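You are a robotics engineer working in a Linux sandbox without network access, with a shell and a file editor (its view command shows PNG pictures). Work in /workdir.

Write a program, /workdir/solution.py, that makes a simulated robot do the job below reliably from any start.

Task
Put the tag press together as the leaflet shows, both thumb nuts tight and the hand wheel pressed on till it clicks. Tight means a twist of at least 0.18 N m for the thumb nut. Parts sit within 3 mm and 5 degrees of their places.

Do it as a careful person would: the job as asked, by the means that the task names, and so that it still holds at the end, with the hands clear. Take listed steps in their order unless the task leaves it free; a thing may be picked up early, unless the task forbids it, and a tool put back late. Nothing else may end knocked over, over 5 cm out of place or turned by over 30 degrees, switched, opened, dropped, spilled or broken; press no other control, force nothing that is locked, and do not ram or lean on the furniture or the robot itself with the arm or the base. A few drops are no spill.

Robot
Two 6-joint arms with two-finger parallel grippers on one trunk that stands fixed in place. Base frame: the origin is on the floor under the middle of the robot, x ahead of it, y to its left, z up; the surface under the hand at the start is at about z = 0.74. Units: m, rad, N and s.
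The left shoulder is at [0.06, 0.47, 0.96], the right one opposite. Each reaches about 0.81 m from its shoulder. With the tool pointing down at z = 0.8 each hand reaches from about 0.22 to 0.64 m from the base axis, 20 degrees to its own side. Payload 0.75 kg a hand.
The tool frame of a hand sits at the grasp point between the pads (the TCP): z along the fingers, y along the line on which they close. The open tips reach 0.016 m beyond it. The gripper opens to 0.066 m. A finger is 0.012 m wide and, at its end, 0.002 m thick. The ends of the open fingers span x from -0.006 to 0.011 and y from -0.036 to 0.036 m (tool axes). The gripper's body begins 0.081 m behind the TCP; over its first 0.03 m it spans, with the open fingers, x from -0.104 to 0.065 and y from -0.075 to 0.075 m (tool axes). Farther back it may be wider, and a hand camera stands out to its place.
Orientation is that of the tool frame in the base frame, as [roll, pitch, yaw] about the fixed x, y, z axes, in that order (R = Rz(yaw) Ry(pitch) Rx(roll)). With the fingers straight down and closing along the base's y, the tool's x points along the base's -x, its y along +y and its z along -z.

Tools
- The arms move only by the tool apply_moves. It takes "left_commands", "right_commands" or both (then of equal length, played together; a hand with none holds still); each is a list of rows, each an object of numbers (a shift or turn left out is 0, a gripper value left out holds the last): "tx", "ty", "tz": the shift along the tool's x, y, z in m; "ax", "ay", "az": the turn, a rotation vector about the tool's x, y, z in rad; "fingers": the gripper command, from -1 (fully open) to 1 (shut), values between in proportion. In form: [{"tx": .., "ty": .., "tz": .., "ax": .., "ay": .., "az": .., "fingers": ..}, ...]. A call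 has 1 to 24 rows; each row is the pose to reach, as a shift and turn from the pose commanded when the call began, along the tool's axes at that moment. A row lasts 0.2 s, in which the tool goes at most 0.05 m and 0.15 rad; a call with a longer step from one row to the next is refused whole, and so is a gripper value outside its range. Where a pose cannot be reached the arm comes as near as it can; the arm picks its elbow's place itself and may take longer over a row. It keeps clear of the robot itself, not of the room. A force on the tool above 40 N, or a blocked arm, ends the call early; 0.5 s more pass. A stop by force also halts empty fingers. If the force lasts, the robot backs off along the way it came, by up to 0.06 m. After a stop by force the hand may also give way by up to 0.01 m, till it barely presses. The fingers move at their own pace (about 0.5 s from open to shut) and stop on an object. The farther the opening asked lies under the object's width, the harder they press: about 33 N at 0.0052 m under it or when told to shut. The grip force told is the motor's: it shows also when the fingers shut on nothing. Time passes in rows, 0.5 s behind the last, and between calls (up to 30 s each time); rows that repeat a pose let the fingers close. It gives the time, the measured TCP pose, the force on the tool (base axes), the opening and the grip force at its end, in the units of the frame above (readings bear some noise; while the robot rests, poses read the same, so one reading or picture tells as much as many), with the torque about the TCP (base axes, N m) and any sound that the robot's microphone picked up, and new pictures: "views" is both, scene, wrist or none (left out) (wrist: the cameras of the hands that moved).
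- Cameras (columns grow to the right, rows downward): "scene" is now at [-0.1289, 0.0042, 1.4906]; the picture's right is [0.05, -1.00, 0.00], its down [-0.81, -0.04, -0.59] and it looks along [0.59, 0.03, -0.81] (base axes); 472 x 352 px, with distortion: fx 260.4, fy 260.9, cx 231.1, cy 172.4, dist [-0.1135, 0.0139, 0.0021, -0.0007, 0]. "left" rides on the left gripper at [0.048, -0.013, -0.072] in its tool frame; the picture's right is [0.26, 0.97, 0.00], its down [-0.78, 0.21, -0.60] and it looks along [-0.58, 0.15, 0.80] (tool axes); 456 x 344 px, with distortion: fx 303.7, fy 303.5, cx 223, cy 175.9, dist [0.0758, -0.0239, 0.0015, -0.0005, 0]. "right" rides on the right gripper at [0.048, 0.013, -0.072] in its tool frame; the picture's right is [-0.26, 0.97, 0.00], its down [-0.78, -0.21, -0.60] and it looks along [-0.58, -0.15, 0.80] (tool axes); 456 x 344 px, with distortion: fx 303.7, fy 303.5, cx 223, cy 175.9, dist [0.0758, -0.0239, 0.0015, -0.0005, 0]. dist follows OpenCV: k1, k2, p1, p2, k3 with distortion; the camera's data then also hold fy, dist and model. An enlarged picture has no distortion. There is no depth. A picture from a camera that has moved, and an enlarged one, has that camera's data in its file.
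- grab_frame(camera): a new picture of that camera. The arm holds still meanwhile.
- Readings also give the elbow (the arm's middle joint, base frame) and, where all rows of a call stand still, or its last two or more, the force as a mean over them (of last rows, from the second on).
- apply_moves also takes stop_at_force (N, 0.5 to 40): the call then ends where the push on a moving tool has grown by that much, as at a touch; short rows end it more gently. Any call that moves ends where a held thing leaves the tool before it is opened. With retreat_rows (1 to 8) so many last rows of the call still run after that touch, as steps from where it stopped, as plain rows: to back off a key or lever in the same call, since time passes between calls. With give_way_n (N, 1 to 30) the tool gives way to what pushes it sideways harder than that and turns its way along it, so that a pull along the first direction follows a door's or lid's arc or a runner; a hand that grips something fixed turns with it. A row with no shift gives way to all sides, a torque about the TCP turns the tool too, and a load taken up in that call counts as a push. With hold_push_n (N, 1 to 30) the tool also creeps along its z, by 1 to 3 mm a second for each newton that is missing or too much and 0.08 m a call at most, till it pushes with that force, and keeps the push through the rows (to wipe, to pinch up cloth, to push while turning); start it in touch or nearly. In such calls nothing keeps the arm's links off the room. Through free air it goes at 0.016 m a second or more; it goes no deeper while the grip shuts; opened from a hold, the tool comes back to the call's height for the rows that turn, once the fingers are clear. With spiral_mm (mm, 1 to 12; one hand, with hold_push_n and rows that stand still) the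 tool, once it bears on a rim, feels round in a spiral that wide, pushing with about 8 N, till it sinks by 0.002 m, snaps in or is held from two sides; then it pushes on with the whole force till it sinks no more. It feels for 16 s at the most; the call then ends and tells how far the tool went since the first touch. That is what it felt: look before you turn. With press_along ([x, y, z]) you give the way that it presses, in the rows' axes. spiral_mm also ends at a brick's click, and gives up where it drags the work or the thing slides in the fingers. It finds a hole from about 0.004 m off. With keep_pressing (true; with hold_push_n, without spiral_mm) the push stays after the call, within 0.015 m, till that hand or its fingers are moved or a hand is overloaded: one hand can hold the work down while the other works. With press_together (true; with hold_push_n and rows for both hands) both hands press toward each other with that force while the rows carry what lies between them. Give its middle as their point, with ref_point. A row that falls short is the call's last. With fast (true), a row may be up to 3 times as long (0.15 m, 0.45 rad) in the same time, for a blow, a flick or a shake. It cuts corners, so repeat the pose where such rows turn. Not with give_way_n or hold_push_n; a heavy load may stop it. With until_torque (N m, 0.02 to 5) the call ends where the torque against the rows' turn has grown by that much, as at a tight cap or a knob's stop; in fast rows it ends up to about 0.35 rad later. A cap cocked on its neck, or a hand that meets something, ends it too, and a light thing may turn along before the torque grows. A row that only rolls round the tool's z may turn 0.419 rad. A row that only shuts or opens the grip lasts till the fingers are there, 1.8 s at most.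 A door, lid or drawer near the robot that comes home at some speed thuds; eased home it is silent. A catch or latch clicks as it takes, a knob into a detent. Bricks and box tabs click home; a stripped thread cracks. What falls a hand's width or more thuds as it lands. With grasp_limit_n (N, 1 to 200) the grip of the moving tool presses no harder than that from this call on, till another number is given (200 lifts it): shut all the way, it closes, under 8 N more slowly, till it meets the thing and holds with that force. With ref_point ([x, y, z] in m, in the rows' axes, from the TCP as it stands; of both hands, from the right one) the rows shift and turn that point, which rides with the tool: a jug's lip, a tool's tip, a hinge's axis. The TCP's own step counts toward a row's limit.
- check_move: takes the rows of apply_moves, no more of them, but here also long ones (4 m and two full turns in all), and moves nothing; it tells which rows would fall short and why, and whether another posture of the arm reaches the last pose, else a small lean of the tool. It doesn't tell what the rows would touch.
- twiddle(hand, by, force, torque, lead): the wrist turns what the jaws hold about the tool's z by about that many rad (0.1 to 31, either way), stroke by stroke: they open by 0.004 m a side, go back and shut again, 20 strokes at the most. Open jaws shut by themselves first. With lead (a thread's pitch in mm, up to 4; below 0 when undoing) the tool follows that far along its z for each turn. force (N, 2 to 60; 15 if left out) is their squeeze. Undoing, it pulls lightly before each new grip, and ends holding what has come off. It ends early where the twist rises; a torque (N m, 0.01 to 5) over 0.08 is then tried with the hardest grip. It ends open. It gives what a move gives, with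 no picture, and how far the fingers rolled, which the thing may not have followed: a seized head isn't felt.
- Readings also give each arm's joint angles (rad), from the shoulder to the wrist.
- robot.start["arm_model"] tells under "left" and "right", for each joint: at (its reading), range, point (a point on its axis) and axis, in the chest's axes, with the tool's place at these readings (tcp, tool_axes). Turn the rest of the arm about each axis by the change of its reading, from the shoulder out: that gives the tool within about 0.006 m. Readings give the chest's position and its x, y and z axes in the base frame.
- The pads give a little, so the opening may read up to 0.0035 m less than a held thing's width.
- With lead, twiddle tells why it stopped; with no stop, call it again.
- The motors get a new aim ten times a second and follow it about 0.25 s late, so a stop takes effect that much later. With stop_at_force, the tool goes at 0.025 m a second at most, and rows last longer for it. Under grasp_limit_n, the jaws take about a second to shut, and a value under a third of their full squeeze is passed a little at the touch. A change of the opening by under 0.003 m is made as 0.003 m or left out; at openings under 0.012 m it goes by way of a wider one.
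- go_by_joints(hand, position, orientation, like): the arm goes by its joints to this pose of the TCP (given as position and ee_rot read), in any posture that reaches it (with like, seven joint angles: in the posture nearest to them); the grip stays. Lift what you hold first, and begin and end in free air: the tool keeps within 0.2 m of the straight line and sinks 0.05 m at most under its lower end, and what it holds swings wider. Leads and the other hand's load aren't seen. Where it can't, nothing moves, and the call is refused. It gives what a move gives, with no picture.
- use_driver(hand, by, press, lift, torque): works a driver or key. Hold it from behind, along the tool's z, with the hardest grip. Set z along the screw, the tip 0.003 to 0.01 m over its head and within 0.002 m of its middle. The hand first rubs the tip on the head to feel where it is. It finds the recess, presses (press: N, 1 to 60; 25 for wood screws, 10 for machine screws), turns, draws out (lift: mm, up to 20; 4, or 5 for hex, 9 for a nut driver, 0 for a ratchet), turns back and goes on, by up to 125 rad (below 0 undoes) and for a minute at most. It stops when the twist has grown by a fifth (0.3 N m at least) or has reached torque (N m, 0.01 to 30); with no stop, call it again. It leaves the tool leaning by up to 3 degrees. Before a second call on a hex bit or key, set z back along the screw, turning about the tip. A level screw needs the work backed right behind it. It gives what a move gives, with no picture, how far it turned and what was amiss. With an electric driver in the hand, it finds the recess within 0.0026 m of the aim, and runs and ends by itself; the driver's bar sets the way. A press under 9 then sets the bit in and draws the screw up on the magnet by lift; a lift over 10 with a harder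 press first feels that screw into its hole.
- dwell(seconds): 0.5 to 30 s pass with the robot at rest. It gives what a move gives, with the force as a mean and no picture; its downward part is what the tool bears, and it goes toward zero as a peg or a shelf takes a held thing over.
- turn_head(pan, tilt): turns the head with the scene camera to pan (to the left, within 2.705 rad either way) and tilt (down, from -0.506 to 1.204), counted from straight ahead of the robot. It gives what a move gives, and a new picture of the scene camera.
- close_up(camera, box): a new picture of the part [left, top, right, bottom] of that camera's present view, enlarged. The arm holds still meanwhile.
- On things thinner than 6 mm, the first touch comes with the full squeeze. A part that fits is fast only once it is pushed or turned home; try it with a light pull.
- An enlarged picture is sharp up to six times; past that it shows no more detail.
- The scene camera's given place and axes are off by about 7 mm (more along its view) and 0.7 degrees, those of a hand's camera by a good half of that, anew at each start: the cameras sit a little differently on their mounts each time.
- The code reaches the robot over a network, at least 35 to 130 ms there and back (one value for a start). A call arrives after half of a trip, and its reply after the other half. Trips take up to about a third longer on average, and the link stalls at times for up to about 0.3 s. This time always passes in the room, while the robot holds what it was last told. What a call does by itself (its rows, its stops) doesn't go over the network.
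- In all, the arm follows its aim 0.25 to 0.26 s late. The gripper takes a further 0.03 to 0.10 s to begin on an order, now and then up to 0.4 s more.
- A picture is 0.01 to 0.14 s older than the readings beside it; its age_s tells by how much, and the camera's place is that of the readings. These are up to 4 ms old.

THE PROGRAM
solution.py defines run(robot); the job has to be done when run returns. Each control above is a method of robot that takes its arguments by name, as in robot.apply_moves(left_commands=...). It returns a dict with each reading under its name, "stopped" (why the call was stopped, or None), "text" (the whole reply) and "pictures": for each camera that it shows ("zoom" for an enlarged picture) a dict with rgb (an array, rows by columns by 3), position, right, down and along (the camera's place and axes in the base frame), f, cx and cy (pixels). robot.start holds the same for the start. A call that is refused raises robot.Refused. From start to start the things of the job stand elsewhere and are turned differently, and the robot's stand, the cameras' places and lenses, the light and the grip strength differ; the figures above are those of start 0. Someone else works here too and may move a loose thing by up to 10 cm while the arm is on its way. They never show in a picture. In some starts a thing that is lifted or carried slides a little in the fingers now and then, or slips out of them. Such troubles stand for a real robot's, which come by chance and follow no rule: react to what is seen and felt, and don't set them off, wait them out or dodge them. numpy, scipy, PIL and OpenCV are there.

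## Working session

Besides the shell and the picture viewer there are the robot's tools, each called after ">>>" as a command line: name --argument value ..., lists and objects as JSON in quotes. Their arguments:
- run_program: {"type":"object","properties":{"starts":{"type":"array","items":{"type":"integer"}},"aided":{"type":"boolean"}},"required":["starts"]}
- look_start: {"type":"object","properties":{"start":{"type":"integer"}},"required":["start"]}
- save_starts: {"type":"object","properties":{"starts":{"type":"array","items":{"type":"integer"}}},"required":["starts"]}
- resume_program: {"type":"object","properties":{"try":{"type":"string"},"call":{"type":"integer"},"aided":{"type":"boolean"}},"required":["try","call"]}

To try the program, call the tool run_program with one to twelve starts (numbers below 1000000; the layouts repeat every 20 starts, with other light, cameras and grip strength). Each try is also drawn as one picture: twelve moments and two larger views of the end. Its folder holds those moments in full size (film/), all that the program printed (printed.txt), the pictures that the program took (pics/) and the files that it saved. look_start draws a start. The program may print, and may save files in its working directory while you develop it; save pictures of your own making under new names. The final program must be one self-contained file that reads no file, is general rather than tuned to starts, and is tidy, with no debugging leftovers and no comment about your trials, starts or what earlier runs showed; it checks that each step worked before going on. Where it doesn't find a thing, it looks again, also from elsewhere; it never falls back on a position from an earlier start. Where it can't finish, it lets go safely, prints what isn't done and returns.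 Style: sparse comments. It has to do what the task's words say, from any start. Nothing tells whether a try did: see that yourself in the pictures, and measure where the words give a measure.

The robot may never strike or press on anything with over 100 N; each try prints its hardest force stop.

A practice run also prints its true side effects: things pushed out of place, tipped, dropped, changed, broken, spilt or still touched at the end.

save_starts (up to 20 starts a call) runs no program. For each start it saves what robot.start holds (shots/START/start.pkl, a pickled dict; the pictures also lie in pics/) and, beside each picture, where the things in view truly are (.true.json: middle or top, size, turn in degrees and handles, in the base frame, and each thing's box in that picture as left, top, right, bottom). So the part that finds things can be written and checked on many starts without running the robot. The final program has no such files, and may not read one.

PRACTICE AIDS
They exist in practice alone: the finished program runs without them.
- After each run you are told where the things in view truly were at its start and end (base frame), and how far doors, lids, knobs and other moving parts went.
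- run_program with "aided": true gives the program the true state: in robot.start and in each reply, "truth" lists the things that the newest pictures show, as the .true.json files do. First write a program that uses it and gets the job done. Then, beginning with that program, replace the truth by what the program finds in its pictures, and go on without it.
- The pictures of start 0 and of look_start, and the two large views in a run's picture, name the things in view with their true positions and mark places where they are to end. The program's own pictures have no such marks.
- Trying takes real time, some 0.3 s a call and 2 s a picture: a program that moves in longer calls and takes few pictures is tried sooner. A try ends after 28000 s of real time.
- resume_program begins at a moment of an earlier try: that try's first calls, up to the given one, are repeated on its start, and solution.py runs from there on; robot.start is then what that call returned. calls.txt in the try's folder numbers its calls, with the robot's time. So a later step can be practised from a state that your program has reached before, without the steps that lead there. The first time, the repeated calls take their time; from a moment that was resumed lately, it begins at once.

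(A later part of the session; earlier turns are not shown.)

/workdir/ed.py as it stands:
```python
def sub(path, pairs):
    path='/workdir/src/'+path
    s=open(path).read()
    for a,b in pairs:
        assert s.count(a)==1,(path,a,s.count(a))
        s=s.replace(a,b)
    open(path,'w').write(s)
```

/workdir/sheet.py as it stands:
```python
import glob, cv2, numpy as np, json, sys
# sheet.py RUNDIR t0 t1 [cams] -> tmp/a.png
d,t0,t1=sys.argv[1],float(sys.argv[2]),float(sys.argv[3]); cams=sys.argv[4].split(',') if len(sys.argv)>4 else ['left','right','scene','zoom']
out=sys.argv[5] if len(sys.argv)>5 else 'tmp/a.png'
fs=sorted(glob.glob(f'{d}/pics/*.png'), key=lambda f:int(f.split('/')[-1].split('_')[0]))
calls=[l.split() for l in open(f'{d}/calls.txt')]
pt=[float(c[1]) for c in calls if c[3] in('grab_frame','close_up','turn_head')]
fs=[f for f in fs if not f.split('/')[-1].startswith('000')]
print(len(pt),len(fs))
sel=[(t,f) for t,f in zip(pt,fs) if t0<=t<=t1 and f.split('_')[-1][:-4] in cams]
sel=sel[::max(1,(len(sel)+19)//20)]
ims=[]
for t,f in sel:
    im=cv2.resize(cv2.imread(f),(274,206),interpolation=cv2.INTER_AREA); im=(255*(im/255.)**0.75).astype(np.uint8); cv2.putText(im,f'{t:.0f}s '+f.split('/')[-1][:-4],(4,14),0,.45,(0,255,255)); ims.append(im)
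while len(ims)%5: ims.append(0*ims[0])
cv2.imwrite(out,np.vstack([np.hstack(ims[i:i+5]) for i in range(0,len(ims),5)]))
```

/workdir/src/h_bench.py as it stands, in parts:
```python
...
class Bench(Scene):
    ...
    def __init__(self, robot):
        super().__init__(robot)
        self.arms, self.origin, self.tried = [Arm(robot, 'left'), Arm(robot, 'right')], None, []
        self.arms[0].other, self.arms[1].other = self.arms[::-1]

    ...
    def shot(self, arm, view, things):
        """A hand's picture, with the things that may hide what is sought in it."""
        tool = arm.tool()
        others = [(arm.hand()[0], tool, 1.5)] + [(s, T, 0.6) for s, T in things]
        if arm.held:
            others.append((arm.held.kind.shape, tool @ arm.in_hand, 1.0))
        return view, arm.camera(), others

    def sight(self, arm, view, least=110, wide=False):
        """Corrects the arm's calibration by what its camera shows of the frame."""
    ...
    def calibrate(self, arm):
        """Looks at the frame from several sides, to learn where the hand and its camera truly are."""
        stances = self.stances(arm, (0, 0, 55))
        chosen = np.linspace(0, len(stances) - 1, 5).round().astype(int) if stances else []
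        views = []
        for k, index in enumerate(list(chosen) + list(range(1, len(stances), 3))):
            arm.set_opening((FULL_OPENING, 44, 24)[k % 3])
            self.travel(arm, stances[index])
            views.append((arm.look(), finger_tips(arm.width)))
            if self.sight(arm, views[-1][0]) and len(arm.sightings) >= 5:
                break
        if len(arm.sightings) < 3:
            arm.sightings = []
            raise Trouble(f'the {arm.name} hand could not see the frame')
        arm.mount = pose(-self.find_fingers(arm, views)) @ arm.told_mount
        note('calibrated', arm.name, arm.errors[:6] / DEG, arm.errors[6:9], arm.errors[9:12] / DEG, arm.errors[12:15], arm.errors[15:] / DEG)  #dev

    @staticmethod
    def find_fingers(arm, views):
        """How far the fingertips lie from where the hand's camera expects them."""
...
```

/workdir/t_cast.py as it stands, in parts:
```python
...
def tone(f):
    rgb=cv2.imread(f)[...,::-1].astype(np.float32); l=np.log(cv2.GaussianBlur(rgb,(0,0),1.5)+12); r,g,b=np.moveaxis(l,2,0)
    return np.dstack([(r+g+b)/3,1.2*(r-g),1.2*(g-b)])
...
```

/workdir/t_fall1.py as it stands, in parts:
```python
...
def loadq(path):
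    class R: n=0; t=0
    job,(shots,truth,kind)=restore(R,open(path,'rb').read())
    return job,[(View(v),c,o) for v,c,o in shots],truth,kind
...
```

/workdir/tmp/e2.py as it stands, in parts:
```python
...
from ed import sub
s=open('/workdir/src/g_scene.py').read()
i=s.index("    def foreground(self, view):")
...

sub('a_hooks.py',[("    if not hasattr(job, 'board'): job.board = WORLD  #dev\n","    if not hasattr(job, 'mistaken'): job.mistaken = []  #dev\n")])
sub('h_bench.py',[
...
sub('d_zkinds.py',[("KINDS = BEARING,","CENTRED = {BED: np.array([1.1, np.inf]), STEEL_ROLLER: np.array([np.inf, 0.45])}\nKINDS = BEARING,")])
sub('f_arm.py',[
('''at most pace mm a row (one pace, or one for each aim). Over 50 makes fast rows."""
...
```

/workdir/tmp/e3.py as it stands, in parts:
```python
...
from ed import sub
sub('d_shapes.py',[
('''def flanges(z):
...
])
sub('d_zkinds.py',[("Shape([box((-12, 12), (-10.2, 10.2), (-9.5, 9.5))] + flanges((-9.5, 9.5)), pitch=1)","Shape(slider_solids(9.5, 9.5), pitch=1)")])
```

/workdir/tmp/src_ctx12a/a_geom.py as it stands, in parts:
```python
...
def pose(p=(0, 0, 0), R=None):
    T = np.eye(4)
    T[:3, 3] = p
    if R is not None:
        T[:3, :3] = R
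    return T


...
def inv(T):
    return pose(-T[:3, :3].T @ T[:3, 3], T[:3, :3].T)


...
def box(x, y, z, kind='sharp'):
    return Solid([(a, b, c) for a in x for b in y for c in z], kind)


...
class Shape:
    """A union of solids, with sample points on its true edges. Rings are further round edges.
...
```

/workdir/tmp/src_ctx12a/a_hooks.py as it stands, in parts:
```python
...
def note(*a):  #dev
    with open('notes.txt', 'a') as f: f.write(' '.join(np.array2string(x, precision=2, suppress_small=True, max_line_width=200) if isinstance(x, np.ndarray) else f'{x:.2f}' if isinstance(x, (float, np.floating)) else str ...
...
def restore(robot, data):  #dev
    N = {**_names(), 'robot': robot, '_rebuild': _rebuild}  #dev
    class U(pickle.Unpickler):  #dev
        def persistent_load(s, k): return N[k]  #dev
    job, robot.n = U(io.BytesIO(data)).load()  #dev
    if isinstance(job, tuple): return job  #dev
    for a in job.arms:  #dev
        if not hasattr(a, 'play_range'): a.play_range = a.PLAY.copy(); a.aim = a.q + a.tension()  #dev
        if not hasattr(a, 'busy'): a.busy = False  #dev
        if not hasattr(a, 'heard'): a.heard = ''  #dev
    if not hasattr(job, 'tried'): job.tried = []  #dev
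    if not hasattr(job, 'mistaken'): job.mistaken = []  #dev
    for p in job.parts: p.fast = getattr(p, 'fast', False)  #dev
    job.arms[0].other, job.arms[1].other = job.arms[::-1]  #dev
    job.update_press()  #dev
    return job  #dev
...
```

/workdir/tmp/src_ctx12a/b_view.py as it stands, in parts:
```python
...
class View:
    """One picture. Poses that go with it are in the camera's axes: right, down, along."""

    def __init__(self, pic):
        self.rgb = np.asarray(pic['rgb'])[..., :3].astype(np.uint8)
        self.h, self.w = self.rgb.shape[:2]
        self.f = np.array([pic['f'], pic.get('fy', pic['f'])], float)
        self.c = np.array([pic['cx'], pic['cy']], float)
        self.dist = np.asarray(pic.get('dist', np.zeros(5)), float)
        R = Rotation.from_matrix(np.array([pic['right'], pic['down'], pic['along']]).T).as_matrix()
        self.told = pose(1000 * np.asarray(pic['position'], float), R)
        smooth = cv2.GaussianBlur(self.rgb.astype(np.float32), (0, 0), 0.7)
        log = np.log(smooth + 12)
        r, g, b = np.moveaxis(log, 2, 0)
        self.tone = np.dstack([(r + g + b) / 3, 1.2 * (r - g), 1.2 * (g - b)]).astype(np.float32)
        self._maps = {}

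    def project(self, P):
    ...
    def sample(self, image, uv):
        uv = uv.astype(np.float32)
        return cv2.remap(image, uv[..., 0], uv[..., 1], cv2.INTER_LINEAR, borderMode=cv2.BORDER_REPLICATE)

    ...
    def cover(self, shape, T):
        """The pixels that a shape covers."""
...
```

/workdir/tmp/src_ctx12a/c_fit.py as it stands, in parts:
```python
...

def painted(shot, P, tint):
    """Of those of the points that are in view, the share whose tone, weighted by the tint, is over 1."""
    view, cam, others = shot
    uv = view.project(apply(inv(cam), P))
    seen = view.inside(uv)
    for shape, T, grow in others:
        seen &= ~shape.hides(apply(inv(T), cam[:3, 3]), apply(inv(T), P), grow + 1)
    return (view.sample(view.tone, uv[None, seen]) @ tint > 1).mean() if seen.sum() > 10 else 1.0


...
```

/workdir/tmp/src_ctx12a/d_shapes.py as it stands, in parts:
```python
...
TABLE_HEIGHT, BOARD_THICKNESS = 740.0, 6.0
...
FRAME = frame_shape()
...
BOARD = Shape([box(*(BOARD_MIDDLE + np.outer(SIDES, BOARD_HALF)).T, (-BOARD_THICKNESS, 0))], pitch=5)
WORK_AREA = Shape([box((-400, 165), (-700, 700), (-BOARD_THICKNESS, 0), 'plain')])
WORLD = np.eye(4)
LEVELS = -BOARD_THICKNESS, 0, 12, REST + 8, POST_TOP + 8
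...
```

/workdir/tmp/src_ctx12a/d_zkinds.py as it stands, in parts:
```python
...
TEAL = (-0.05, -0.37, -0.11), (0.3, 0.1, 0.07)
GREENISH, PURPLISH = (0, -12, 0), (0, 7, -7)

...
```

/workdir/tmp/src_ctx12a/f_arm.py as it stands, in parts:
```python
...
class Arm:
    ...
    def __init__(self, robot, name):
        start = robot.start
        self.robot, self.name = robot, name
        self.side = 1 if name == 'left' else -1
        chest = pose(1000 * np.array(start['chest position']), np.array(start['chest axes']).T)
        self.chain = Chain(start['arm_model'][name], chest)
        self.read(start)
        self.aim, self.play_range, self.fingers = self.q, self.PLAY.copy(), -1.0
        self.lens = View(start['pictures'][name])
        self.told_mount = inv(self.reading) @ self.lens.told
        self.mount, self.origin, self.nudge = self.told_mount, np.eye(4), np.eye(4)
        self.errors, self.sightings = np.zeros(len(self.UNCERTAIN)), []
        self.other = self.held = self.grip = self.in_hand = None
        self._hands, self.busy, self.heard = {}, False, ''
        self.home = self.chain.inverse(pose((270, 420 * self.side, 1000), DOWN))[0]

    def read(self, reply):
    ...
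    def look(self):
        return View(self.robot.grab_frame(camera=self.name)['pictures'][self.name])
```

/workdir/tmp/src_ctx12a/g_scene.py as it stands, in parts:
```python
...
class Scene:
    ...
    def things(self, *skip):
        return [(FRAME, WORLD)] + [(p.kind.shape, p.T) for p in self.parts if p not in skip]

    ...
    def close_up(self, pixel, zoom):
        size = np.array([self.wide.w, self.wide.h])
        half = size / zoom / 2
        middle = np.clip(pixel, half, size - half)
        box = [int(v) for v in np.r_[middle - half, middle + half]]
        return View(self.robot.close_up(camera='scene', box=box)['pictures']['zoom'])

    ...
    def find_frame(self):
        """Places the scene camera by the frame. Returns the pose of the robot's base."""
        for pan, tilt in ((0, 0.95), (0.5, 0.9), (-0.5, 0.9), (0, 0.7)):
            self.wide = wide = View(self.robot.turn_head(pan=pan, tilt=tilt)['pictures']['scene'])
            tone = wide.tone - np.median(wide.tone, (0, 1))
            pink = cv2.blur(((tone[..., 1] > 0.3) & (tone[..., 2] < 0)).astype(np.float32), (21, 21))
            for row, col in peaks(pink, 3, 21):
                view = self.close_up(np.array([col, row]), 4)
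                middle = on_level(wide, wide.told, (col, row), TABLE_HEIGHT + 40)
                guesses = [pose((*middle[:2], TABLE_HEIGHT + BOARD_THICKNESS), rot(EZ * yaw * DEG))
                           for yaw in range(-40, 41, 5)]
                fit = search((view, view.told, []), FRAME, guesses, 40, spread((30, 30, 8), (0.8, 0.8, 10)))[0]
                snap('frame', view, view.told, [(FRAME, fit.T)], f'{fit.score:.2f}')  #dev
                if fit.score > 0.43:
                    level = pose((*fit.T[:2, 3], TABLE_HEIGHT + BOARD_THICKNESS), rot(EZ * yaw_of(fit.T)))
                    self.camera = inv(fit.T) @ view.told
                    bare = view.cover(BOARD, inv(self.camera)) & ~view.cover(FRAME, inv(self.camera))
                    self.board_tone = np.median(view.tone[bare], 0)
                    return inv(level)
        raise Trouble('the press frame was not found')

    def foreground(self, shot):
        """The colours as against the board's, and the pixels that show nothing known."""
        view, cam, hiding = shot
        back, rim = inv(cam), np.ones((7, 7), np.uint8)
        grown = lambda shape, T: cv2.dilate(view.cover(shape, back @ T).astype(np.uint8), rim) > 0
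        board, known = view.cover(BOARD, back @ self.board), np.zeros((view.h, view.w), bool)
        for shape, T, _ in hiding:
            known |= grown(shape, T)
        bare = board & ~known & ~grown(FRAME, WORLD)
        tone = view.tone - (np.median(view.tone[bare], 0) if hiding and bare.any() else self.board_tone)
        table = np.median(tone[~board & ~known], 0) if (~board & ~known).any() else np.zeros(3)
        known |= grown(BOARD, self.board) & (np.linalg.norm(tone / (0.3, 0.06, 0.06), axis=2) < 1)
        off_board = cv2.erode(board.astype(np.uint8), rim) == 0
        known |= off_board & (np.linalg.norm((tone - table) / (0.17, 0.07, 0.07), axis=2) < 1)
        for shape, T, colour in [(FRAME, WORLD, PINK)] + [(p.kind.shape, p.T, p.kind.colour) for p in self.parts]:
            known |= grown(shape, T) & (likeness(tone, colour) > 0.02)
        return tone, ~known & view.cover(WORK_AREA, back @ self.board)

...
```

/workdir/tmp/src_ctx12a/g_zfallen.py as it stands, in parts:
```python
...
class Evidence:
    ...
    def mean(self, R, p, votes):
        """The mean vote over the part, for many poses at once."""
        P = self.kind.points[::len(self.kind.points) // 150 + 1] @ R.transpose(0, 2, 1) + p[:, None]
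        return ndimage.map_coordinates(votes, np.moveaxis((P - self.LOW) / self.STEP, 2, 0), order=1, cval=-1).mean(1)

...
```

```bash
cd /workdir && grep -v '#dev$' src/h_bench.py | sed -n '1,150p'; sed -n 1,45p src/g_zfallen.py | grep -v '#dev$'; sed -n '/def search_press/,/^    def [a-r,t-z]/p' src/h_bench.py src/j_steps.py | grep -v '#dev$' | head -50
```

```text
# ---------------------------------------------------------------- moving among the things, and the hands' cameras

class Bench(Scene):
    ROUND = (90, 40), (-90, 40), (-60, 200), (70, 200), (0, 340), (-200, 120)

    def __init__(self, robot):
        super().__init__(robot)
        self.arms, self.origin, self.tried = [Arm(robot, 'left'), Arm(robot, 'right')], None, []
        self.arms[0].other, self.arms[1].other = self.arms[::-1]

    def set_origin(self, origin):
        self.origin = origin
        for arm in self.arms:
            arm.origin = origin

    def track_frame(self):
        """Takes note if the frame has slid."""
        view = self.close_up_of((0, 0, 40))
        shot = view, self.camera, [(s, T, 0.6) for s, T in self.loose()]
        on_board = spread((20, 20, 0.05), (0.02, 0.02, 4))
        fit = search(shot, self.press, [WORLD], 24, on_board, keep=2)[0]
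        if fit.score < 0.42:
            far = search(shot, self.press, [turn(EZ, a * DEG) for a in range(-36, 37, 4)], 120, on_board, blur=3)[0]
            fit = far if far.score > fit.score + 0.05 else fit
        if fit.score > 0.36 and np.linalg.norm(twist(fit.T) * [1, 1, 0, 0, 0, 100]) > 0.8:
            self.shift_world(inv(pose((*fit.T[:2, 3], 0), rot(EZ * yaw_of(fit.T)))))

    def shift_world(self, back):
        self.camera, self.board = back @ self.camera, back @ self.board
        self.set_origin(back @ self.origin)
        self.stands = [(shape, back @ T) for shape, T in self.stands]
        for part in self.parts:
            part.T = back @ part.T if part.seat is None else part.T

    def gap(self, P, *skip):
        """How near the points come to anything, up to 20 mm."""
        x, _, z = apply(inv(self.board), P).T
        gap = min(20, z.min() + BOARD_THICKNESS, (LEAFLET_FOOT + LEAFLET_LEAN * z - x).min() + 5)
        for shape, T in [(BOARD, self.board)] + self.stands + self.things(*skip):
            Q = apply(inv(T), P)
            near = ((Q > shape.low - gap) & (Q < shape.high + gap)).all(1)
            if near.any():
                gap = min(gap, shape.depth(Q[near]).min())
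        return gap

    def hand_gaps(self, arm, T, width, part=None):
        """The room round the fingers, and round the rest of the hand, but for the part itself."""
        fingers, _, on_fingers, on_palm = arm.hand(width)
        corners = apply(inv(T), np.vstack([apply(U, shape.points) for shape, U in self.things(part)]))
        corners = corners[(np.abs(corners) < 85).all(1)]
        poke = fingers.depth(corners).min() if len(corners) else 20
        return min(poke, self.gap(apply(T, on_fingers), part)), self.gap(apply(T, on_palm), part)

    def misgiving(self, arm, tools):
        """A cost for tool poses like those that were tried in vain for the present step."""
        return sum((3 * np.exp(-(((tools - T)[..., :3, :] / [0.3, 0.3, 0.3, 20]) ** 2).sum((-1, -2)))
                    for other, T in self.tried if other is arm), np.zeros(tools.shape[:-2]))

    def travel(self, arm, T):
        """Takes the tool to a pose in free air, over whatever is in the way."""
        for other in self.arms:
            if other is not arm and not other.busy:
                self.park(other)
        P, start, T = arm.bulk(), arm.tool(), arm.within_reach(T)
        ends = [(apply(U, P), self.gap(apply(U, P))) for U in (start, T)]
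        for height in (0, 25, 50, 75, 100, 120, 140, 165, 200):
            A, B = (arm.within_reach(raised(U, max(0, height - Q[:, 2].min()))) for U, (Q, _) in zip((start, T), ends))
            a, b = arm.joints(A), arm.joints(B)
            n = int(np.abs(b - a) @ [600, 600, 450, 200, 200, 120] / 22) + 1
            across = [a + (b - a) * (k + 1) / n for k in range(n)]
            up, down = arm.line(start, A, 20), arm.line(B, T, 20)
            needs = [min(ends[0][1] - 1.5, 4)] * len(up) + [min(ends[1][1] - 1.5, 4)] * len(down)
            needs += [min(14, ends[0][1] - 1 + 8 * k + height / 10, ends[1][1] - 1 + height / 10 + 8 * (n - 1 - k))
                      for k in range(n)]
            if all(self.gap(apply(arm.tool(q), P)) > need for q, need in zip(up + down + across, needs)):
                break
        pace = 25 if arm.held else 40
        arm.run(up[-1:] + across[-1:] if len(up) < 3 else up + across[-1:], pace)
        if np.abs(offset(T, B)[:3]).max() > 1:
            arm.move(T, 20)

    def park(self, arm):
        if np.abs(arm.q - arm.home).max() > 5 * DEG:
            if self.origin is None:
                arm.run([arm.home], 40)
            else:
                arms, self.arms = self.arms, [arm]
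                try:
                    self.travel(arm, arm.tool(arm.home))
                finally:
                    self.arms = arms

    def shot(self, arm, view, things):
        """A hand's picture, with the things that may hide what is sought in it."""
        tool = arm.tool()
        others = [(arm.hand()[0], tool, 1.5)] + [(s, T, 0.6) for s, T in things]
        if arm.held:
            others.append((arm.held.kind.shape, tool @ arm.in_hand, 1.0))
        return view, arm.camera(), others

    def sight(self, arm, view, least=110, wide=False):
        """Corrects the arm's calibration by what its camera shows of the frame."""
        shot = self.shot(arm, view, self.loose())
        if len(arm.sightings) < 3:
            about = [shot[1] @ pose((0, 0, d)) @ turn(EZ, a * DEG) @ inv(shot[1])
                     for a in (-6, -3, 0, 3, 6) for d in (-12, 0, 12)]
            fit = search(shot, self.press, about, 60, spread(20, 5), keep=6)[0]
        else:
            fit = search(shot, self.press, [WORLD], 30 if wide else 16, spread(3, 1), keep=3 if wide else 2)[0]
        good = fit.count > least and fit.score > 0.42
        if good:
            camera = inv(fit.T) @ shot[1]
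            R, t = camera[:3, :3], camera[:3, 3]
            carry = np.block([[R, np.cross(np.eye(3), t) @ R], [0 * R, R]])
            arm.calibrate(camera, carry.T @ fit.info @ carry)
        return good

    def sight_near(self, arm, T):
        """Corrects the calibration from the nearest place to this pose where the frame shows past the held part."""
        P, best = arm.bulk(), (-np.inf, None)
        around = [(arm.hand()[0], inv(arm.mount), 1.5), (arm.held.kind.shape, inv(arm.mount) @ arm.in_hand, 1.0)]
        grid = range(-75, 76, 25)
        steps = [(np.array([x, y, z]), a) for x in grid for y in grid for z in (5, 35) for a in (0, 22)]
        for far, shift, lean in sorted((2.5 * np.linalg.norm(s) + 3 * a, tuple(s), a) for s, a in steps):
            U = pose(shift) @ T @ turn(EY, lean * DEG)
            if 260 - far < best[0]:
                break
            if arm.strain(U) < 4 and self.gap(apply(U, P)) > 10:
                seen = min(len(arm.lens.outline(self.press, inv(U @ arm.mount), around)[0]), 260)
                if seen > 110 and seen - far > best[0]:
                    best = seen - far, U
        if best[1] is not None:
            self.travel(arm, best[1])
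            self.sight(arm, arm.look(), wide=True)

    def stances(self, arm, point, distance=230):
        """Easy tool poses, one for each turn of the hand, from which its camera looks at a point."""
        shoulder, stances = unit((apply(self.origin, arm.chain.shoulder) - point) * [1, 1, 0]), []
        for yaw in range(-180, 180, 20):
            options = []
            for tilt in range(0, 51, 10):
                R = rot(np.cross(EZ, shoulder) * tilt * DEG) @ rot(EZ * yaw * DEG) @ DOWN
                T = pose(point, R) @ pose(-arm.mount[:3, 3] - distance * arm.mount[:3, 2])
                T = raised(T, max(0, 150 - apply(T, arm.bulk())[:, 2].min()))
                if apply(T, arm.bulk())[:, 0].max() < 170:
                    options.append((arm.strain(T) + tilt / 100, tilt, T))
            if options and min(options)[0] < 2:
                stances.append(min(options)[2])


# ---------------------------------------------------------------- finding a part that fell on or beside the press

class Evidence:
    """How far several pictures speak for a part of one kind filling each point round the press."""
    LOW, STEP, SIZE = np.array([-150, -150, -14]), 4, (70, 76, 46)

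    def __init__(self, scene, kind, shots):
        things = [(shape, T, 0.6) for shape, T in scene.things()]
        self.scene, self.kind, self.shots = scene, kind, [(view, cam, hiding + things) for view, cam, hiding in shots]
        self.grid = self.LOW + self.STEP * np.indices(self.SIZE).reshape(3, -1).T
        votes = sum(self.votes_of(shot, *scene.foreground(plain)) for shot, plain in zip(self.shots, shots))
        for shape, T in scene.things() + [(BOARD, scene.board)]:
            P = apply(inv(T), self.grid)
            near = np.nonzero(((P > shape.low) & (P < shape.high)).all(1))[0]
            votes[near[shape.depth(P[near]) < -1]] = -3
        votes[self.grid[:, 2] < -BOARD_THICKNESS - 2] = -3
        self.votes = votes.reshape(self.SIZE)

    def votes_of(self, shot, tone, free):
        """Above 0 where the part's colour shows and nothing else accounts for it, below 0 for other colours."""
        view, cam, hiding = shot
        match = likeness(tone, self.kind.colour) ** 0.25
        vote = cv2.GaussianBlur(np.where(free, match, np.minimum(2.2 * match - 1, 0.1)), (0, 0), 1.5)
        C = apply(inv(cam), self.grid)
        uv = view.project(C)
        seen = np.nonzero(view.inside(uv) & (C[:, 2] > 30))[0]
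        col, row = np.round(uv).astype(int).T
        for shape, T, grow in hiding:
            behind = seen[view.cover(shape, inv(cam) @ T)[row[seen], col[seen]]]
            hidden = shape.hides(apply(inv(T), cam[:3, 3]), apply(inv(T), self.grid[behind]), grow)
            seen = np.setdiff1d(seen, behind[hidden], assume_unique=True)
        votes = np.zeros(len(self.grid))
        votes[seen] = vote[row[seen], col[seen]]
        return votes

    def mean(self, R, p, votes):
        """The mean vote over the part, for many poses at once."""
        P = self.kind.points[::len(self.kind.points) // 150 + 1] @ R.transpose(0, 2, 1) + p[:, None]
        return ndimage.map_coordinates(votes, np.moveaxis((P - self.LOW) / self.STEP, 2, 0), order=1, cval=-1).mean(1)

    def climb(self, flat, count=4000):
        """Lets many poses climb to where the votes are, freely or flat on the board. Returns them, the best first."""
        rng, turning, sliding = np.random.default_rng(0), 1, 1
    def search_press(self, kind):
        """Looks from all sides for parts of this kind that lie on or beside the press, however askew."""
        shots = [(self.close_up_of((0, 0, 40)), self.camera, [])]
        for arm in self.arms:
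            stances = self.stances(arm, (15, 0, 50), 290)
            shots += [self.look_from(arm, T) for T in stances[:-1:len(stances) // 3 + 1] + stances[-1:]]
            self.park(arm)
        self.parts = [p for p in self.parts if p not in self.spare(kind)]
        while self.missing(kind) and (T := Evidence(self, kind, shots).best_pose()) is not None:
            self.parts.append(Part(kind, T))
        self.survey(self.spare(kind))

    def look_round(self, kind):
```

```bash
cd /workdir && cat t_fall1.py | head -40; ls runs/050_*/q*_fallen.pkl | wc -l; sed -n '/def look_round/,/^    def locate/p' src/h_bench.py | grep -v '#dev$'; sed -n '/def look_from/,/def search_press/p' src/h_bench.py | grep -v '#dev$'; sed -n 1,135p src/j_steps.py | grep -v '#dev$'
```

```text
from devlib import *
import devlib
devlib.snap=lambda *a:None; devlib.note=lambda *a:None
NAMES={'forked bearing':'forked bearing','black roller':'black roller','bed plate':'press bed plate','steel roller':'steel roller','brass block':'brass pressure block','bridge':'press bridge','thumb nut':'thumb nut','hand wheel':'hand wheel'}
def loadq(path):
    class R: n=0; t=0
    job,(shots,truth,kind)=restore(R,open(path,'rb').read())
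    return job,[(View(v),c,o) for v,c,o in shots],truth,kind
def trues(job,truth,kind):
    truth=truth[-9:]
    fr=[t for tt in truth for t in tt if t['name']=='tag press frame'][-1]
    F=pose((fr['centre'][0]*1000,fr['centre'][1]*1000,746),rot(EZ*((fr['yaw']+90+90)%180-90)*DEG))
    out=[]
    for tt in truth:
        for t in tt:
            if t['name']==NAMES[kind.name]:
                p=apply(inv(F),np.array(t['centre'])*1000)
                if all(np.linalg.norm(p-o[0])>3 for o in out) and all(np.linalg.norm(p-s.T[:3,3])>6 for s in job.seated() if s.kind is kind): out.append((p,t['tilt'],t['yaw']))
    return out
def one(f):
    job,shots,truth,kind=loadq(f); tr=trues(job,truth,kind); t0=time.time()
    s=f'{f[9:]} {kind.name} true '+' '.join(f'{p.round()} t{t}' for p,t,y in tr)
    for rep in range(job.missing(kind)):
        E=Evidence(job,kind,shots); best=E.best_pose(); seen=[]
        for fit in E.fits:
            if any(np.linalg.norm(offset(kind.nearest(fit.T,U),U)/np.repeat([2,5*DEG],3))<1 for U in seen): continue
            seen.append(fit.T)
            if len(seen)>2: break
            mid=apply(fit.T,(kind.shape.low+kind.shape.high)/2)
            d=min([np.linalg.norm(mid-p) for p,_,_ in tr]+[999])
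            s+=f'\n     {"*" if fit.T is best else " "} s{fit.score:.2f} v{fit.vote:.2f} n{fit.count} d{d:.0f} tilt{np.degrees(np.arccos(fit.T[2,2])):.0f} {mid.round()}'
            if len(seen)==1 and (d<3 and fit.score>0.4 and kind is not BRIDGE or fit.vote<0): break
        if best is None: break
        job.parts.append(Part(kind,best))
    return s+f'  {time.time()-t0:.0f}s'
if __name__=='__main__':
    from multiprocessing import Pool
    files=[f for a in (sys.argv[1:] or ['05*/q']) for f in sorted(glob.glob(f'runs/{a}*_fallen.pkl'))]
    with Pool(2) as P:
        for s in P.imap(one,files): print(s,flush=True)
29
    def look_round(self, kind):
        """Searches for a part with the scene camera, then from above with the hands' cameras."""
        for arm in self.arms:
            self.park(arm)
        self.survey()
        for x, y in self.ROUND:
            for arm in self.arms:
                if not self.spare(kind) and (stances := self.stances(arm, (x, y * arm.side, 0))):
                    steepest = min(stances, key=lambda T: (T @ arm.mount)[2, 2])
                    self.recognise([self.look_from(arm, steepest)], [kind])

    def locate(self, arm, part, known=False):
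    def look_from(self, arm, T):
        if not arm.sightings:
            self.calibrate(arm)
        arm.set_opening(FULL_OPENING)
        self.travel(arm, T)
        view = arm.look()
        self.sight(arm, view, 240)
        return self.shot(arm, view, [])

    def search_press(self, kind):


# ---------------------------------------------------------------- taking parts up and putting them down

def carried(arm, goal, shift):
    """The tool pose that has the held part at its goal, but for a shift."""
    return pose(shift) @ goal @ inv(arm.in_hand)


def astray(arm, goal, q=None):
    """Where the held part is, counted from its goal."""
    return (arm.tool(q) @ arm.in_hand - goal)[:3, 3]


def likely_opening(misses, scale):
    """The sideways shift most likely to go in, after the part was held up at these."""
    steps = np.arange(-5, 5.1, 0.25)
    grid = np.stack(np.meshgrid(steps, steps), -1) * scale
    odds = sum(w * np.exp(-(grid ** 2).sum(-1) / (2 * s * s)) for w, s in ((1, 0.9), (0.06, 2.3)))
    for miss in misses:
        odds *= 1 - 0.7 * np.exp(-(((grid - miss * scale) ** 2).sum(-1) / 1.2) ** 2)
    return grid.reshape(-1, 2)[cv2.GaussianBlur(odds, (0, 0), 3).argmax()]


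class Handling(Bench):
    def fetch(self, kind):
        """Picks up a loose part of this kind. Returns the move that it was taken for, if it was taken."""
        if not self.spare(kind):
            self.look_round(kind)
        planners = [Planner(self, p) for p in self.spare(kind)]
        options = [(move.cost, k, move) for k, move in enumerate(p.plan() for p in planners) if move]
        if not planners:
            raise Trouble(f'no {kind.name} is in sight')
        if not options:
            return self.drag_clear(planners[0].part)
        _, k, move = min(options)
        for looks in range(4):
            arm, part = move.arm, move.part
            if not arm.sightings:
                self.calibrate(arm)
            arm.set_opening(FULL_OPENING)
            self.travel(arm, viewing(move.tool, part.T))
            self.track_frame()
            self.locate(arm, part)
            if kind is not WHEEL and self.seat_under(part) and self.inspect(arm, part):
                return None
            move = planners[k].plan(stay=arm)
            if not move:
                return self.drag_clear(part)
            change = np.abs(arm.joints(viewing(move.tool, part.T)) - arm.q).max()
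            if move.arm is arm and (change < 20 * DEG or looks):
                self.grasp(move)
                return move
        raise Trouble(f'no grip was found for the {kind.name}')

    def drag_clear(self, part):
        """Draws a part that can't be gripped where it lies into the open, under the shut fingertips."""
        for look in (True, False):
            arm, tool, shift = best_drag(self, part)
            if not arm.sightings:
                self.calibrate(arm)
            if look:
                arm.set_opening(FULL_OPENING)
                self.travel(arm, viewing(tool, part.T))
                self.locate(arm, part)
                if self.seat_under(part) and self.inspect(arm, part):
                    return
        self.tried.append((arm, tool))
        arm.open_to(0)
        self.travel(arm, raised(tool, 15))
        arm.move(tool, 4, -4 * EZ)
        arm.wipe(pose(shift) @ tool, 4)
        arm.move(raised(arm.tool(), 25), 7, 0 * EZ)
        raise Trouble(f'the {part.kind.name} had to be drawn clear first')

    def grasp(self, move):
        arm, part, grip = move.arm, move.part, move.grip
        on_part, wide = inv(part.T) @ move.tool, opening(grip.width, part.T)
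        self.tried.append((arm, move.tool))
        self.travel(arm, backed(move.tool, 28))
        self.locate(arm, part, known=True)
        tool = part.T @ on_part
        if np.linalg.norm(tool[:3, 3] - move.tool[:3, 3]) > 6:
            raise Trouble(f'the {part.kind.name} has moved')
        arm.open_to(wide)
        for backs in ((18, 9, 0), (9, 0), (9, 0)):
            for back in backs:
                arm.move(raised(backed(tool, back), 0.7), 5)
            miss = twist(inv(tool) @ arm.tool())
            if (np.abs(miss[:3] + 0.7 * EZ) < (2.2, 3, 1.7)).all():
                break
        if np.linalg.norm(miss[:3]) > 7:
            raise Trouble(f'the {arm.name} hand did not get to the {part.kind.name}')
        arm.open_to(0)
        if not -5.5 < arm.width - grip.width < 2.5:
            arm.open_to(wide)
            arm.move(backed(tool, 40))
            raise Trouble(f'the fingers missed the {part.kind.name}')
        self.parts.remove(part)
        arm.held, arm.grip = part, grip
        arm.in_hand = inv(on_part @ screw(twist(inv(tool) @ arm.tool()) * [1, 0, 1, 0, 1, 0]))
        self.lift(arm, part.T)
        self.check_hold(arm, arm.look())

    def way_out(self, arm):
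        """The least shift aside after which nothing stands over the hand and its load."""
        P = apply(arm.tool(), arm.bulk()) + 8 * EZ
        least = min(self.gap(P), 0) - 2
        for length in range(0, 61, 10):
            for aside in length * spin(EZ, np.arange(8 if length else 1) * 45 * DEG) @ EX:
                path = np.r_[np.linspace(0 * EZ, aside, 4), aside + np.outer(range(6, 100, 6), EZ)]
                if all(self.gap(P + shift) > least for shift in path):
                    return 1.4 * aside
        return 0 * EZ

    def lift(self, arm, T):
        """Draws the gripped part free from this pose; if it is cocked in a seat, it is set straight first."""
        kind, out = arm.held.kind, EZ
        seat = kind.nearest(min(kind.seats, key=lambda S: np.linalg.norm((T - S)[:3, 3])), T)
        shift, angle = np.split(offset(T, seat), 2)
        short, beside = -shift @ kind.way, np.linalg.norm(np.cross(shift, kind.way))
        if short < kind.rims[0] + 3 and beside < 6 and np.linalg.norm(angle) < 20 * DEG:
            T, out = pose(-short * kind.way) @ seat, -kind.way
            shifts = [0 * out, 22 * out]
        elif (aside := self.way_out(arm)).any():
            shifts = [8 * out, 8 * out + aside, 22 * out + aside]
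        else:
            shifts = [22 * out]
        for shift in shifts:
            arm.move(carried(arm, T, shift), 7)
```

```bash
cd /workdir && python3 - <<'E'
from t_fall1 import *
n=nb=nw=0
for f in sorted(glob.glob('runs/05*/q*_fallen.pkl')):
    job,shots,truth,kind=loadq(f)
    for v,c,o in shots[1:]:
        n+=1; nb+=not v.cover(BOARD,inv(c)@job.board).any(); nw+=not v.cover(WORK_AREA,inv(c)@job.board).any()
print('wrist shots',n,'no board cover',nb,'no work area',nw)
E
python3 sheet.py runs/057_start97 270 760 left tmp/a.png;  grep -c . runs/057_start97/calls.txt; grep "close_up" runs/057_start97/calls.txt | awk '{printf "%d\n", $2/10}' | uniq -c | awk '$1>3{printf "%s0 ", $2}'
```

```text
wrist shots 280 no board cover 0 no work area 148
361 361
1197
00 390 560 670 800 900 1370 1490 1600 
```

View /workdir/tmp/a.png

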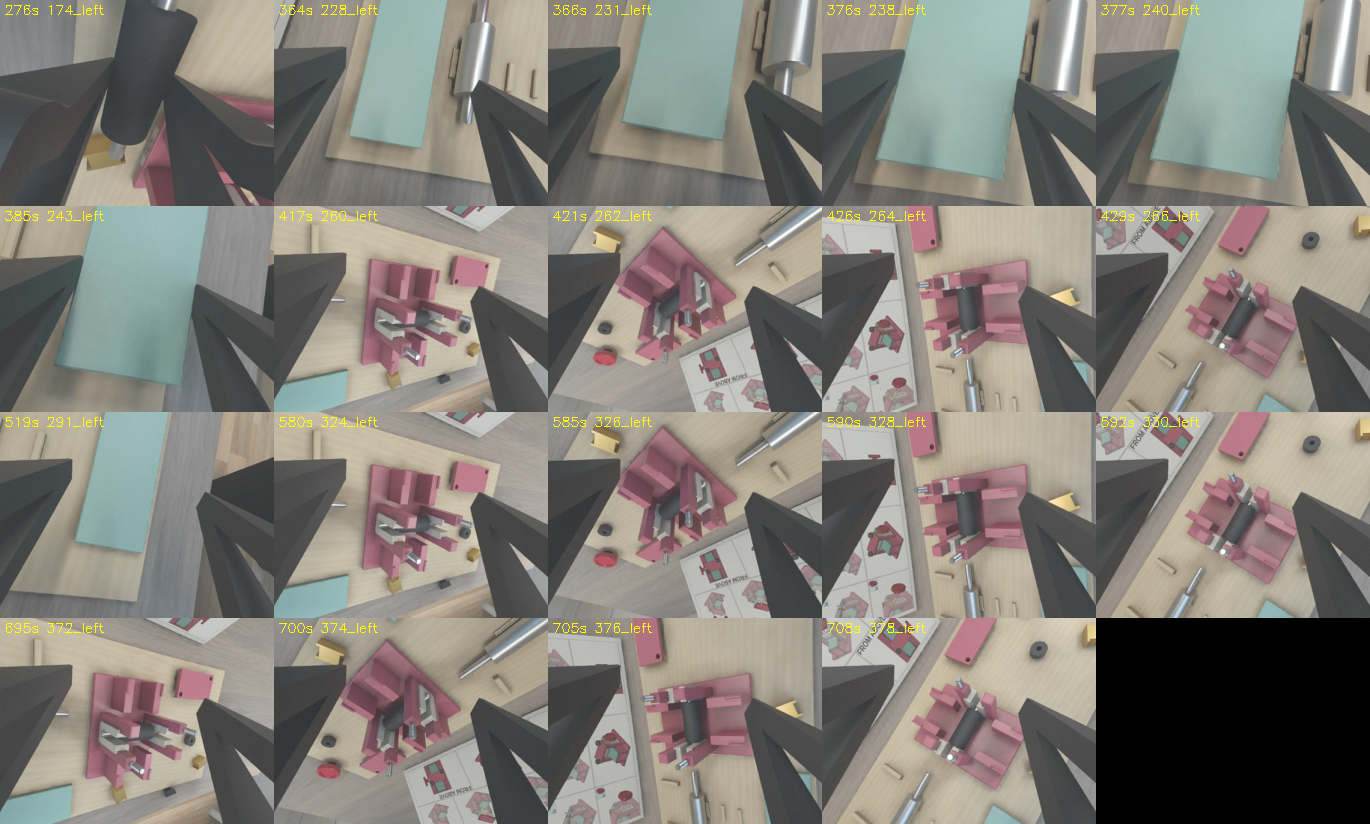

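```bash
cd /workdir && python3 - <<'E'
import glob, cv2, numpy as np
d='runs/057_start97'
fs=sorted(glob.glob(f'{d}/pics/*.png'), key=lambda f:int(f.split('/')[-1].split('_')[0]))
fs=[f for f in fs if not f.split('/')[-1].startswith('000')]
pt=[float(l.split()[1]) for l in open(f'{d}/calls.txt') if l.split()[3] in('grab_frame','close_up','turn_head')]
P=[(t,f) for t,f in zip(pt,fs) if 'zoom' not in f and 'scene' not in f]
sel=[]
for T in (560,670,800,900,1370,1490,1600):
    sel+=[x for x in P if x[0]<T+3][-2:]
sel+=[x for x in P if 1600<x[0]<1760][-6:]
ims=[]
for t,f in sel:
    im=cv2.resize(cv2.imread(f),(274,206),interpolation=cv2.INTER_AREA); im=(255*(im/255.)**0.75).astype(np.uint8); cv2.putText(im,f'{t:.0f}s '+f.split('/')[-1][:-4],(4,14),0,.45,(0,255,255)); ims.append(im)
cv2.imwrite('tmp/a.png',np.vstack([np.hstack(ims[i:i+5]) for i in range(0,20,5)]))
E
awk '$2>519 && $2<566' runs/057_start97/calls.txt | awk '{printf "%s:%s:%s ", $1,$2,substr($4,1,4)}'
```

```text
248:519.1:appl 249:519.1:clos 250:519.4:grab 251:524.9:appl 252:529.6:appl 253:530.8:appl 254:530.9:clos 255:532.0:grab 256:534.8:appl 257:534.8:grab 258:536.3:appl 259:537.9:appl 260:539.4:appl 261:540.8:appl 262:542.6:appl 263:544.6:appl 264:546.5:appl 265:548.5:appl 266:550.1:appl 267:551.7:appl 268:553.7:appl 269:554.9:appl 270:556.1:appl 271:557.3:appl 272:558.9:appl 273:563.0:appl 274:563.0:clos 275:563.3:clos 276:563.4:clos 277:563.5:clos 
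```

View /workdir/tmp/a.png

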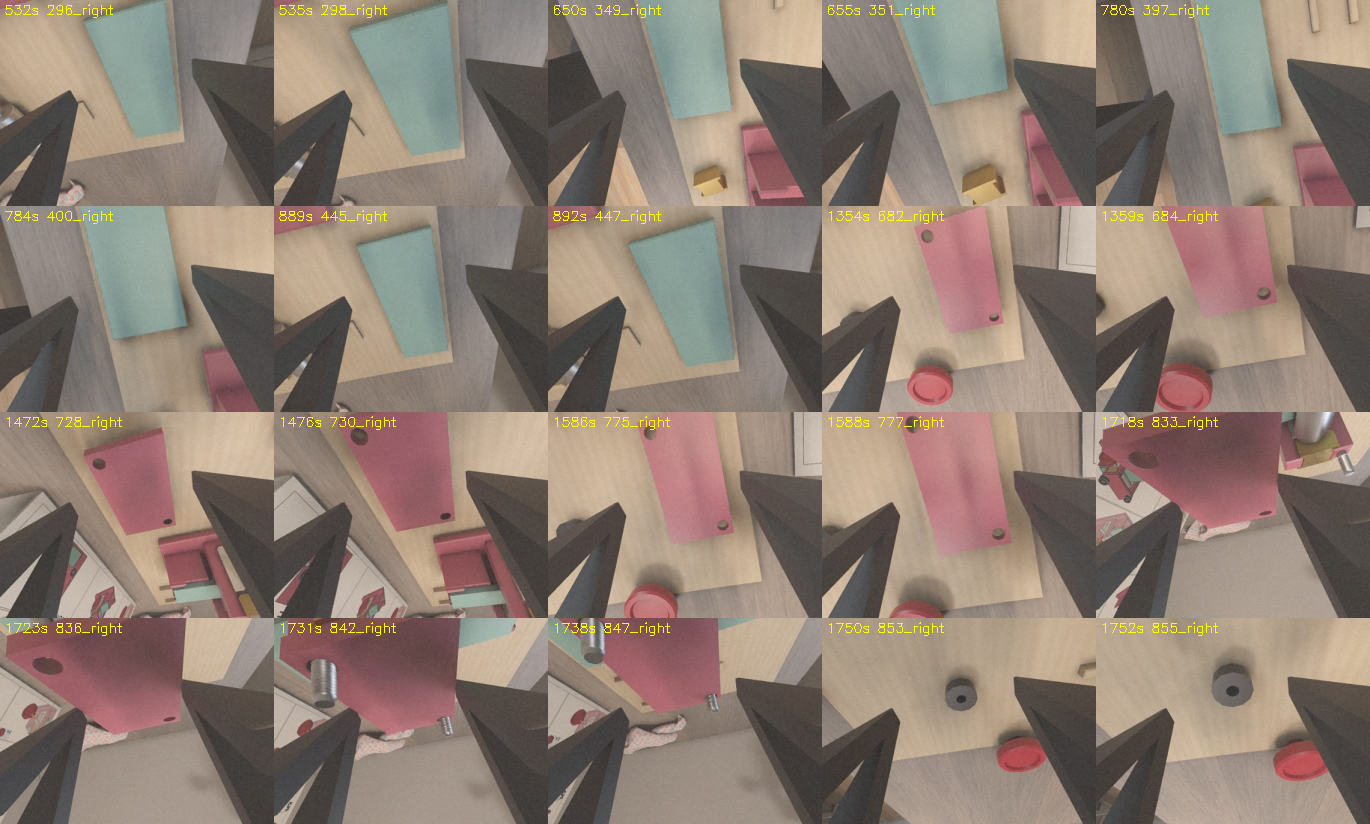

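```bash
cd /workdir
./build.sh; (time python3 t_fall1.py > tmp/fall_before.txt) 2>&1 | grep real; python3 - <<'E'
from ed import sub
sub('b_view.py', [("    def __init__(self, pic):\n", "    def __init__(self, pic, board_tone=None):\n"),
 ("        self._maps = {}\n", "        self.board_tone, self._maps = board_tone, {}\n")])
sub('c_fit.py', [('''def painted(shot, P, tint):
    """Of those of the points that are in view, the share whose tone, weighted by the tint, is over 1."""
''', '''def tones_at(shot, P):
    """The tones of those of the points that are in view."""
'''),
("""    return (view.sample(view.tone, uv[None, seen]) @ tint > 1).mean() if seen.sum() > 10 else 1.0
""", '''    return view.sample(view.tone, uv[None])[0, seen]


def painted(shot, P, tint):
    """The share of the points in view whose tone, as against the board's and weighted by the tint, is over 1."""
    tones = tones_at(shot, P) - shot[0].board_tone
    return (tones @ tint > 1).mean() if len(tones) > 10 else 1.0
''')])
sub('d_zkinds.py', [("GREENISH, PURPLISH = (0, -12, 0), (0, 7, -7)", "GREENISH, PURPLISH = (0, -5.5, 0), (0, 5.2, -5.2)")])
sub('d_shapes.py', [("WORK_AREA = Shape([box((-400, 165), (-700, 700), (-BOARD_THICKNESS, 0), 'plain')])\n",
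"""BOARD_POINTS = np.mgrid[-130:120:10, -250:251:10, :1].reshape(3, -1).T
WORK_AREA = Shape([box((x, x + 113), (y, y + 100), (-BOARD_THICKNESS, 0), 'plain')
                   for x in range(-400, 165, 113) for y in range(-700, 700, 100)])
""")])
sub('f_arm.py', [("['pictures'][self.name])\n", "['pictures'][self.name], self.board_tone)\n"),
 ("self.other = self.held = self.grip = self.in_hand = None", "self.other = self.held = self.grip = self.in_hand = self.board_tone = None")])
sub('g_scene.py', [("box=box)['pictures']['zoom'])", "box=box)['pictures']['zoom'], self.board_tone)"),
 ("""                    bare = view.cover(BOARD, inv(self.camera)) & ~view.cover(FRAME, inv(self.camera))
                    self.board_tone = np.median(view.tone[bare], 0)
""", """                    self.board_tone = np.median(tones_at((view, self.camera, [(FRAME, WORLD, 0)]), BOARD_POINTS), 0)
"""),
 ("if hiding and bare.any() else self.board_tone)", "if hiding and bare.any() else view.board_tone)")])
sub('h_bench.py', [("        views = []\n", "        views, tones = [], []\n"),
("""            if self.sight(arm, views[-1][0]) and len(arm.sightings) >= 5:
                break
""", """            if self.sight(arm, views[-1][0]):
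                tones += list(tones_at(self.shot(arm, views[-1][0], self.things()), BOARD_POINTS))
            if len(arm.sightings) >= 5:
                break
"""),
("        arm.mount = pose(-self.find_fingers(arm, views)) @ arm.told_mount\n", "        arm.mount = pose(-self.find_fingers(arm, views)) @ arm.told_mount\n        arm.board_tone = np.median(tones, 0)\n        note('board tone', arm.board_tone, len(tones), self.board_tone, 'mount', (arm.mount - arm.told_mount)[:3, 3])  #dev\n")])
sub('a_hooks.py', [("        if not hasattr(a, 'heard')", "        if not hasattr(a, 'board_tone'): a.board_tone = np.array([5.2, .13, .18], np.float32)  #dev\n        if not hasattr(a, 'heard')")])
s=open('t_fall1.py').read()
s=s.replace("    return job,[(View(v),c,o) for v,c,o in shots],truth,kind","""    S=[(View(v,job.board_tone),c,o) for v,c,o in shots]
    for v,c,o in S[1:]: v.board_tone=np.median(tones_at((v,c,o+[(s,T,0) for s,T in job.things()]),BOARD_POINTS),0)
    return job,S,truth,kind""")
open('t_fall1.py','w').write(s)
E
./build.sh; (time python3 t_fall1.py > tmp/fall_after.txt) 2>&1 | tail -5; python3 - <<'E'
import re
def parse(f):
    out={};k=None
    for l in open(f):
        if not l.startswith(' '): k=l.split()[0]; out[k]=[l.strip()[len(k):][:22],[]]
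        elif '*' in l: out[k][1].append(' '.join(l.split()[1:5]))
    return out
a,b=parse('/workdir/tmp/fall_before.txt'),parse('/workdir/tmp/fall_after.txt')
for k in a: print(k[:12],a[k][0],'|',a[k][1],'|',b[k][1])
E
```

```text
real	4m27.614s
IndexError: list index out of range

real	4m12.537s
user	8m8.542s
sys	0m8.350s
start41/q070  black roller true [-5 | ['s0.64 v1.96 n1860 d1'] | ['s0.63 v4.17 n1854 d1']
start41/q115  bed plate true [32. 7 | ['s0.46 v3.49 n2280 d1'] | ['s0.47 v6.02 n2354 d1']
start44/q089  steel roller true [   | [] | ['s0.50 v2.21 n2003 d0']
start44/q128  brass block true [  5 | [] | []
start44/q192  bridge true [  2.   0 | ['s0.62 v0.95 n2264 d0'] | ['s0.62 v1.92 n2264 d0']
start44/q218  bridge true [ 11. -88 | ['s0.60 v3.10 n2023 d2'] | ['s0.60 v4.66 n2023 d2']
start44/q238  bridge true [ 19. -89 | ['s0.60 v3.16 n2026 d1'] | ['s0.60 v4.87 n2026 d1']
start48/q092  forked bearing true [ | ['s0.54 v1.51 n1994 d1'] | ['s0.54 v3.06 n1994 d1']
start48/q129  black roller true [-0 | ['s0.65 v1.73 n1950 d1'] | ['s0.65 v3.18 n1949 d1']
start48/q169  bed plate true [ 6. 9 | ['s0.69 v4.10 n1867 d2'] | ['s0.68 v6.05 n1790 d2']
start48/q226  brass block true [-36 | [] | ['s0.64 v2.33 n2132 d1']
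start48/q277  bridge true [-80. -45 | ['s0.63 v0.67 n1723 d1'] | ['s0.63 v2.24 n1723 d1']
start48/q305  bridge true [-161.    | [] | []
start48/q373  hand wheel true [ -3. | ['s0.56 v1.40 n2909 d1'] | ['s0.53 v3.10 n2942 d1']
start48/q399  hand wheel true [ -14 | ['s0.66 v2.02 n3417 d1'] | ['s0.65 v4.42 n3412 d1']
start50/q041  forked bearing true [ | ['s0.58 v1.64 n2578 d1'] | ['s0.58 v3.79 n2570 d1']
start50/q099  forked bearing true [ | ['s0.59 v1.36 n2506 d1'] | []
start50/q141  forked bearing true [ | [] | []
start50/q188  forked bearing true [ | ['s0.59 v1.42 n2525 d1'] | []
start50/q232  forked bearing true [ | ['s0.58 v1.46 n2506 d1'] | ['s0.58 v3.58 n2506 d1']
start50/q273  forked bearing true [ | [] | []
start50/q314  forked bearing true [ | [] | ['s0.58 v3.52 n2399 d1']
start52/q042  forked bearing true [ | ['s0.55 v1.81 n2643 d1'] | ['s0.55 v4.14 n2638 d1']
start52/q107  bed plate true [ 89.  | [] | ['s0.51 v1.21 n1940 d1']
start52/q138  steel roller true [   | [] | []
start52/q201  thumb nut true [  81. | [] | []
start54/q087  brass block true [-52 | ['s0.62 v2.59 n2205 d0', 's0.67 v1.62 n1394 d1'] | ['s0.62 v4.12 n2204 d0', 's0.59 v2.66 n1559 d1']
start54/q168  hand wheel true [ 20. | ['s0.54 v1.88 n2283 d1'] | ['s0.54 v2.83 n2289 d1']
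start54/q202  hand wheel true [ -13 | ['s0.56 v3.10 n3374 d1'] | ['s0.56 v5.03 n3372 d1']
start44/q011  bridge true [  2.   0 | ['s0.61 v0.96 n2260 d0'] | ['s0.61 v2.05 n2260 d0']
start54/q011  hand wheel true [ 20. | ['s0.54 v1.88 n2287 d1'] | ['s0.55 v2.82 n2304 d1']
```

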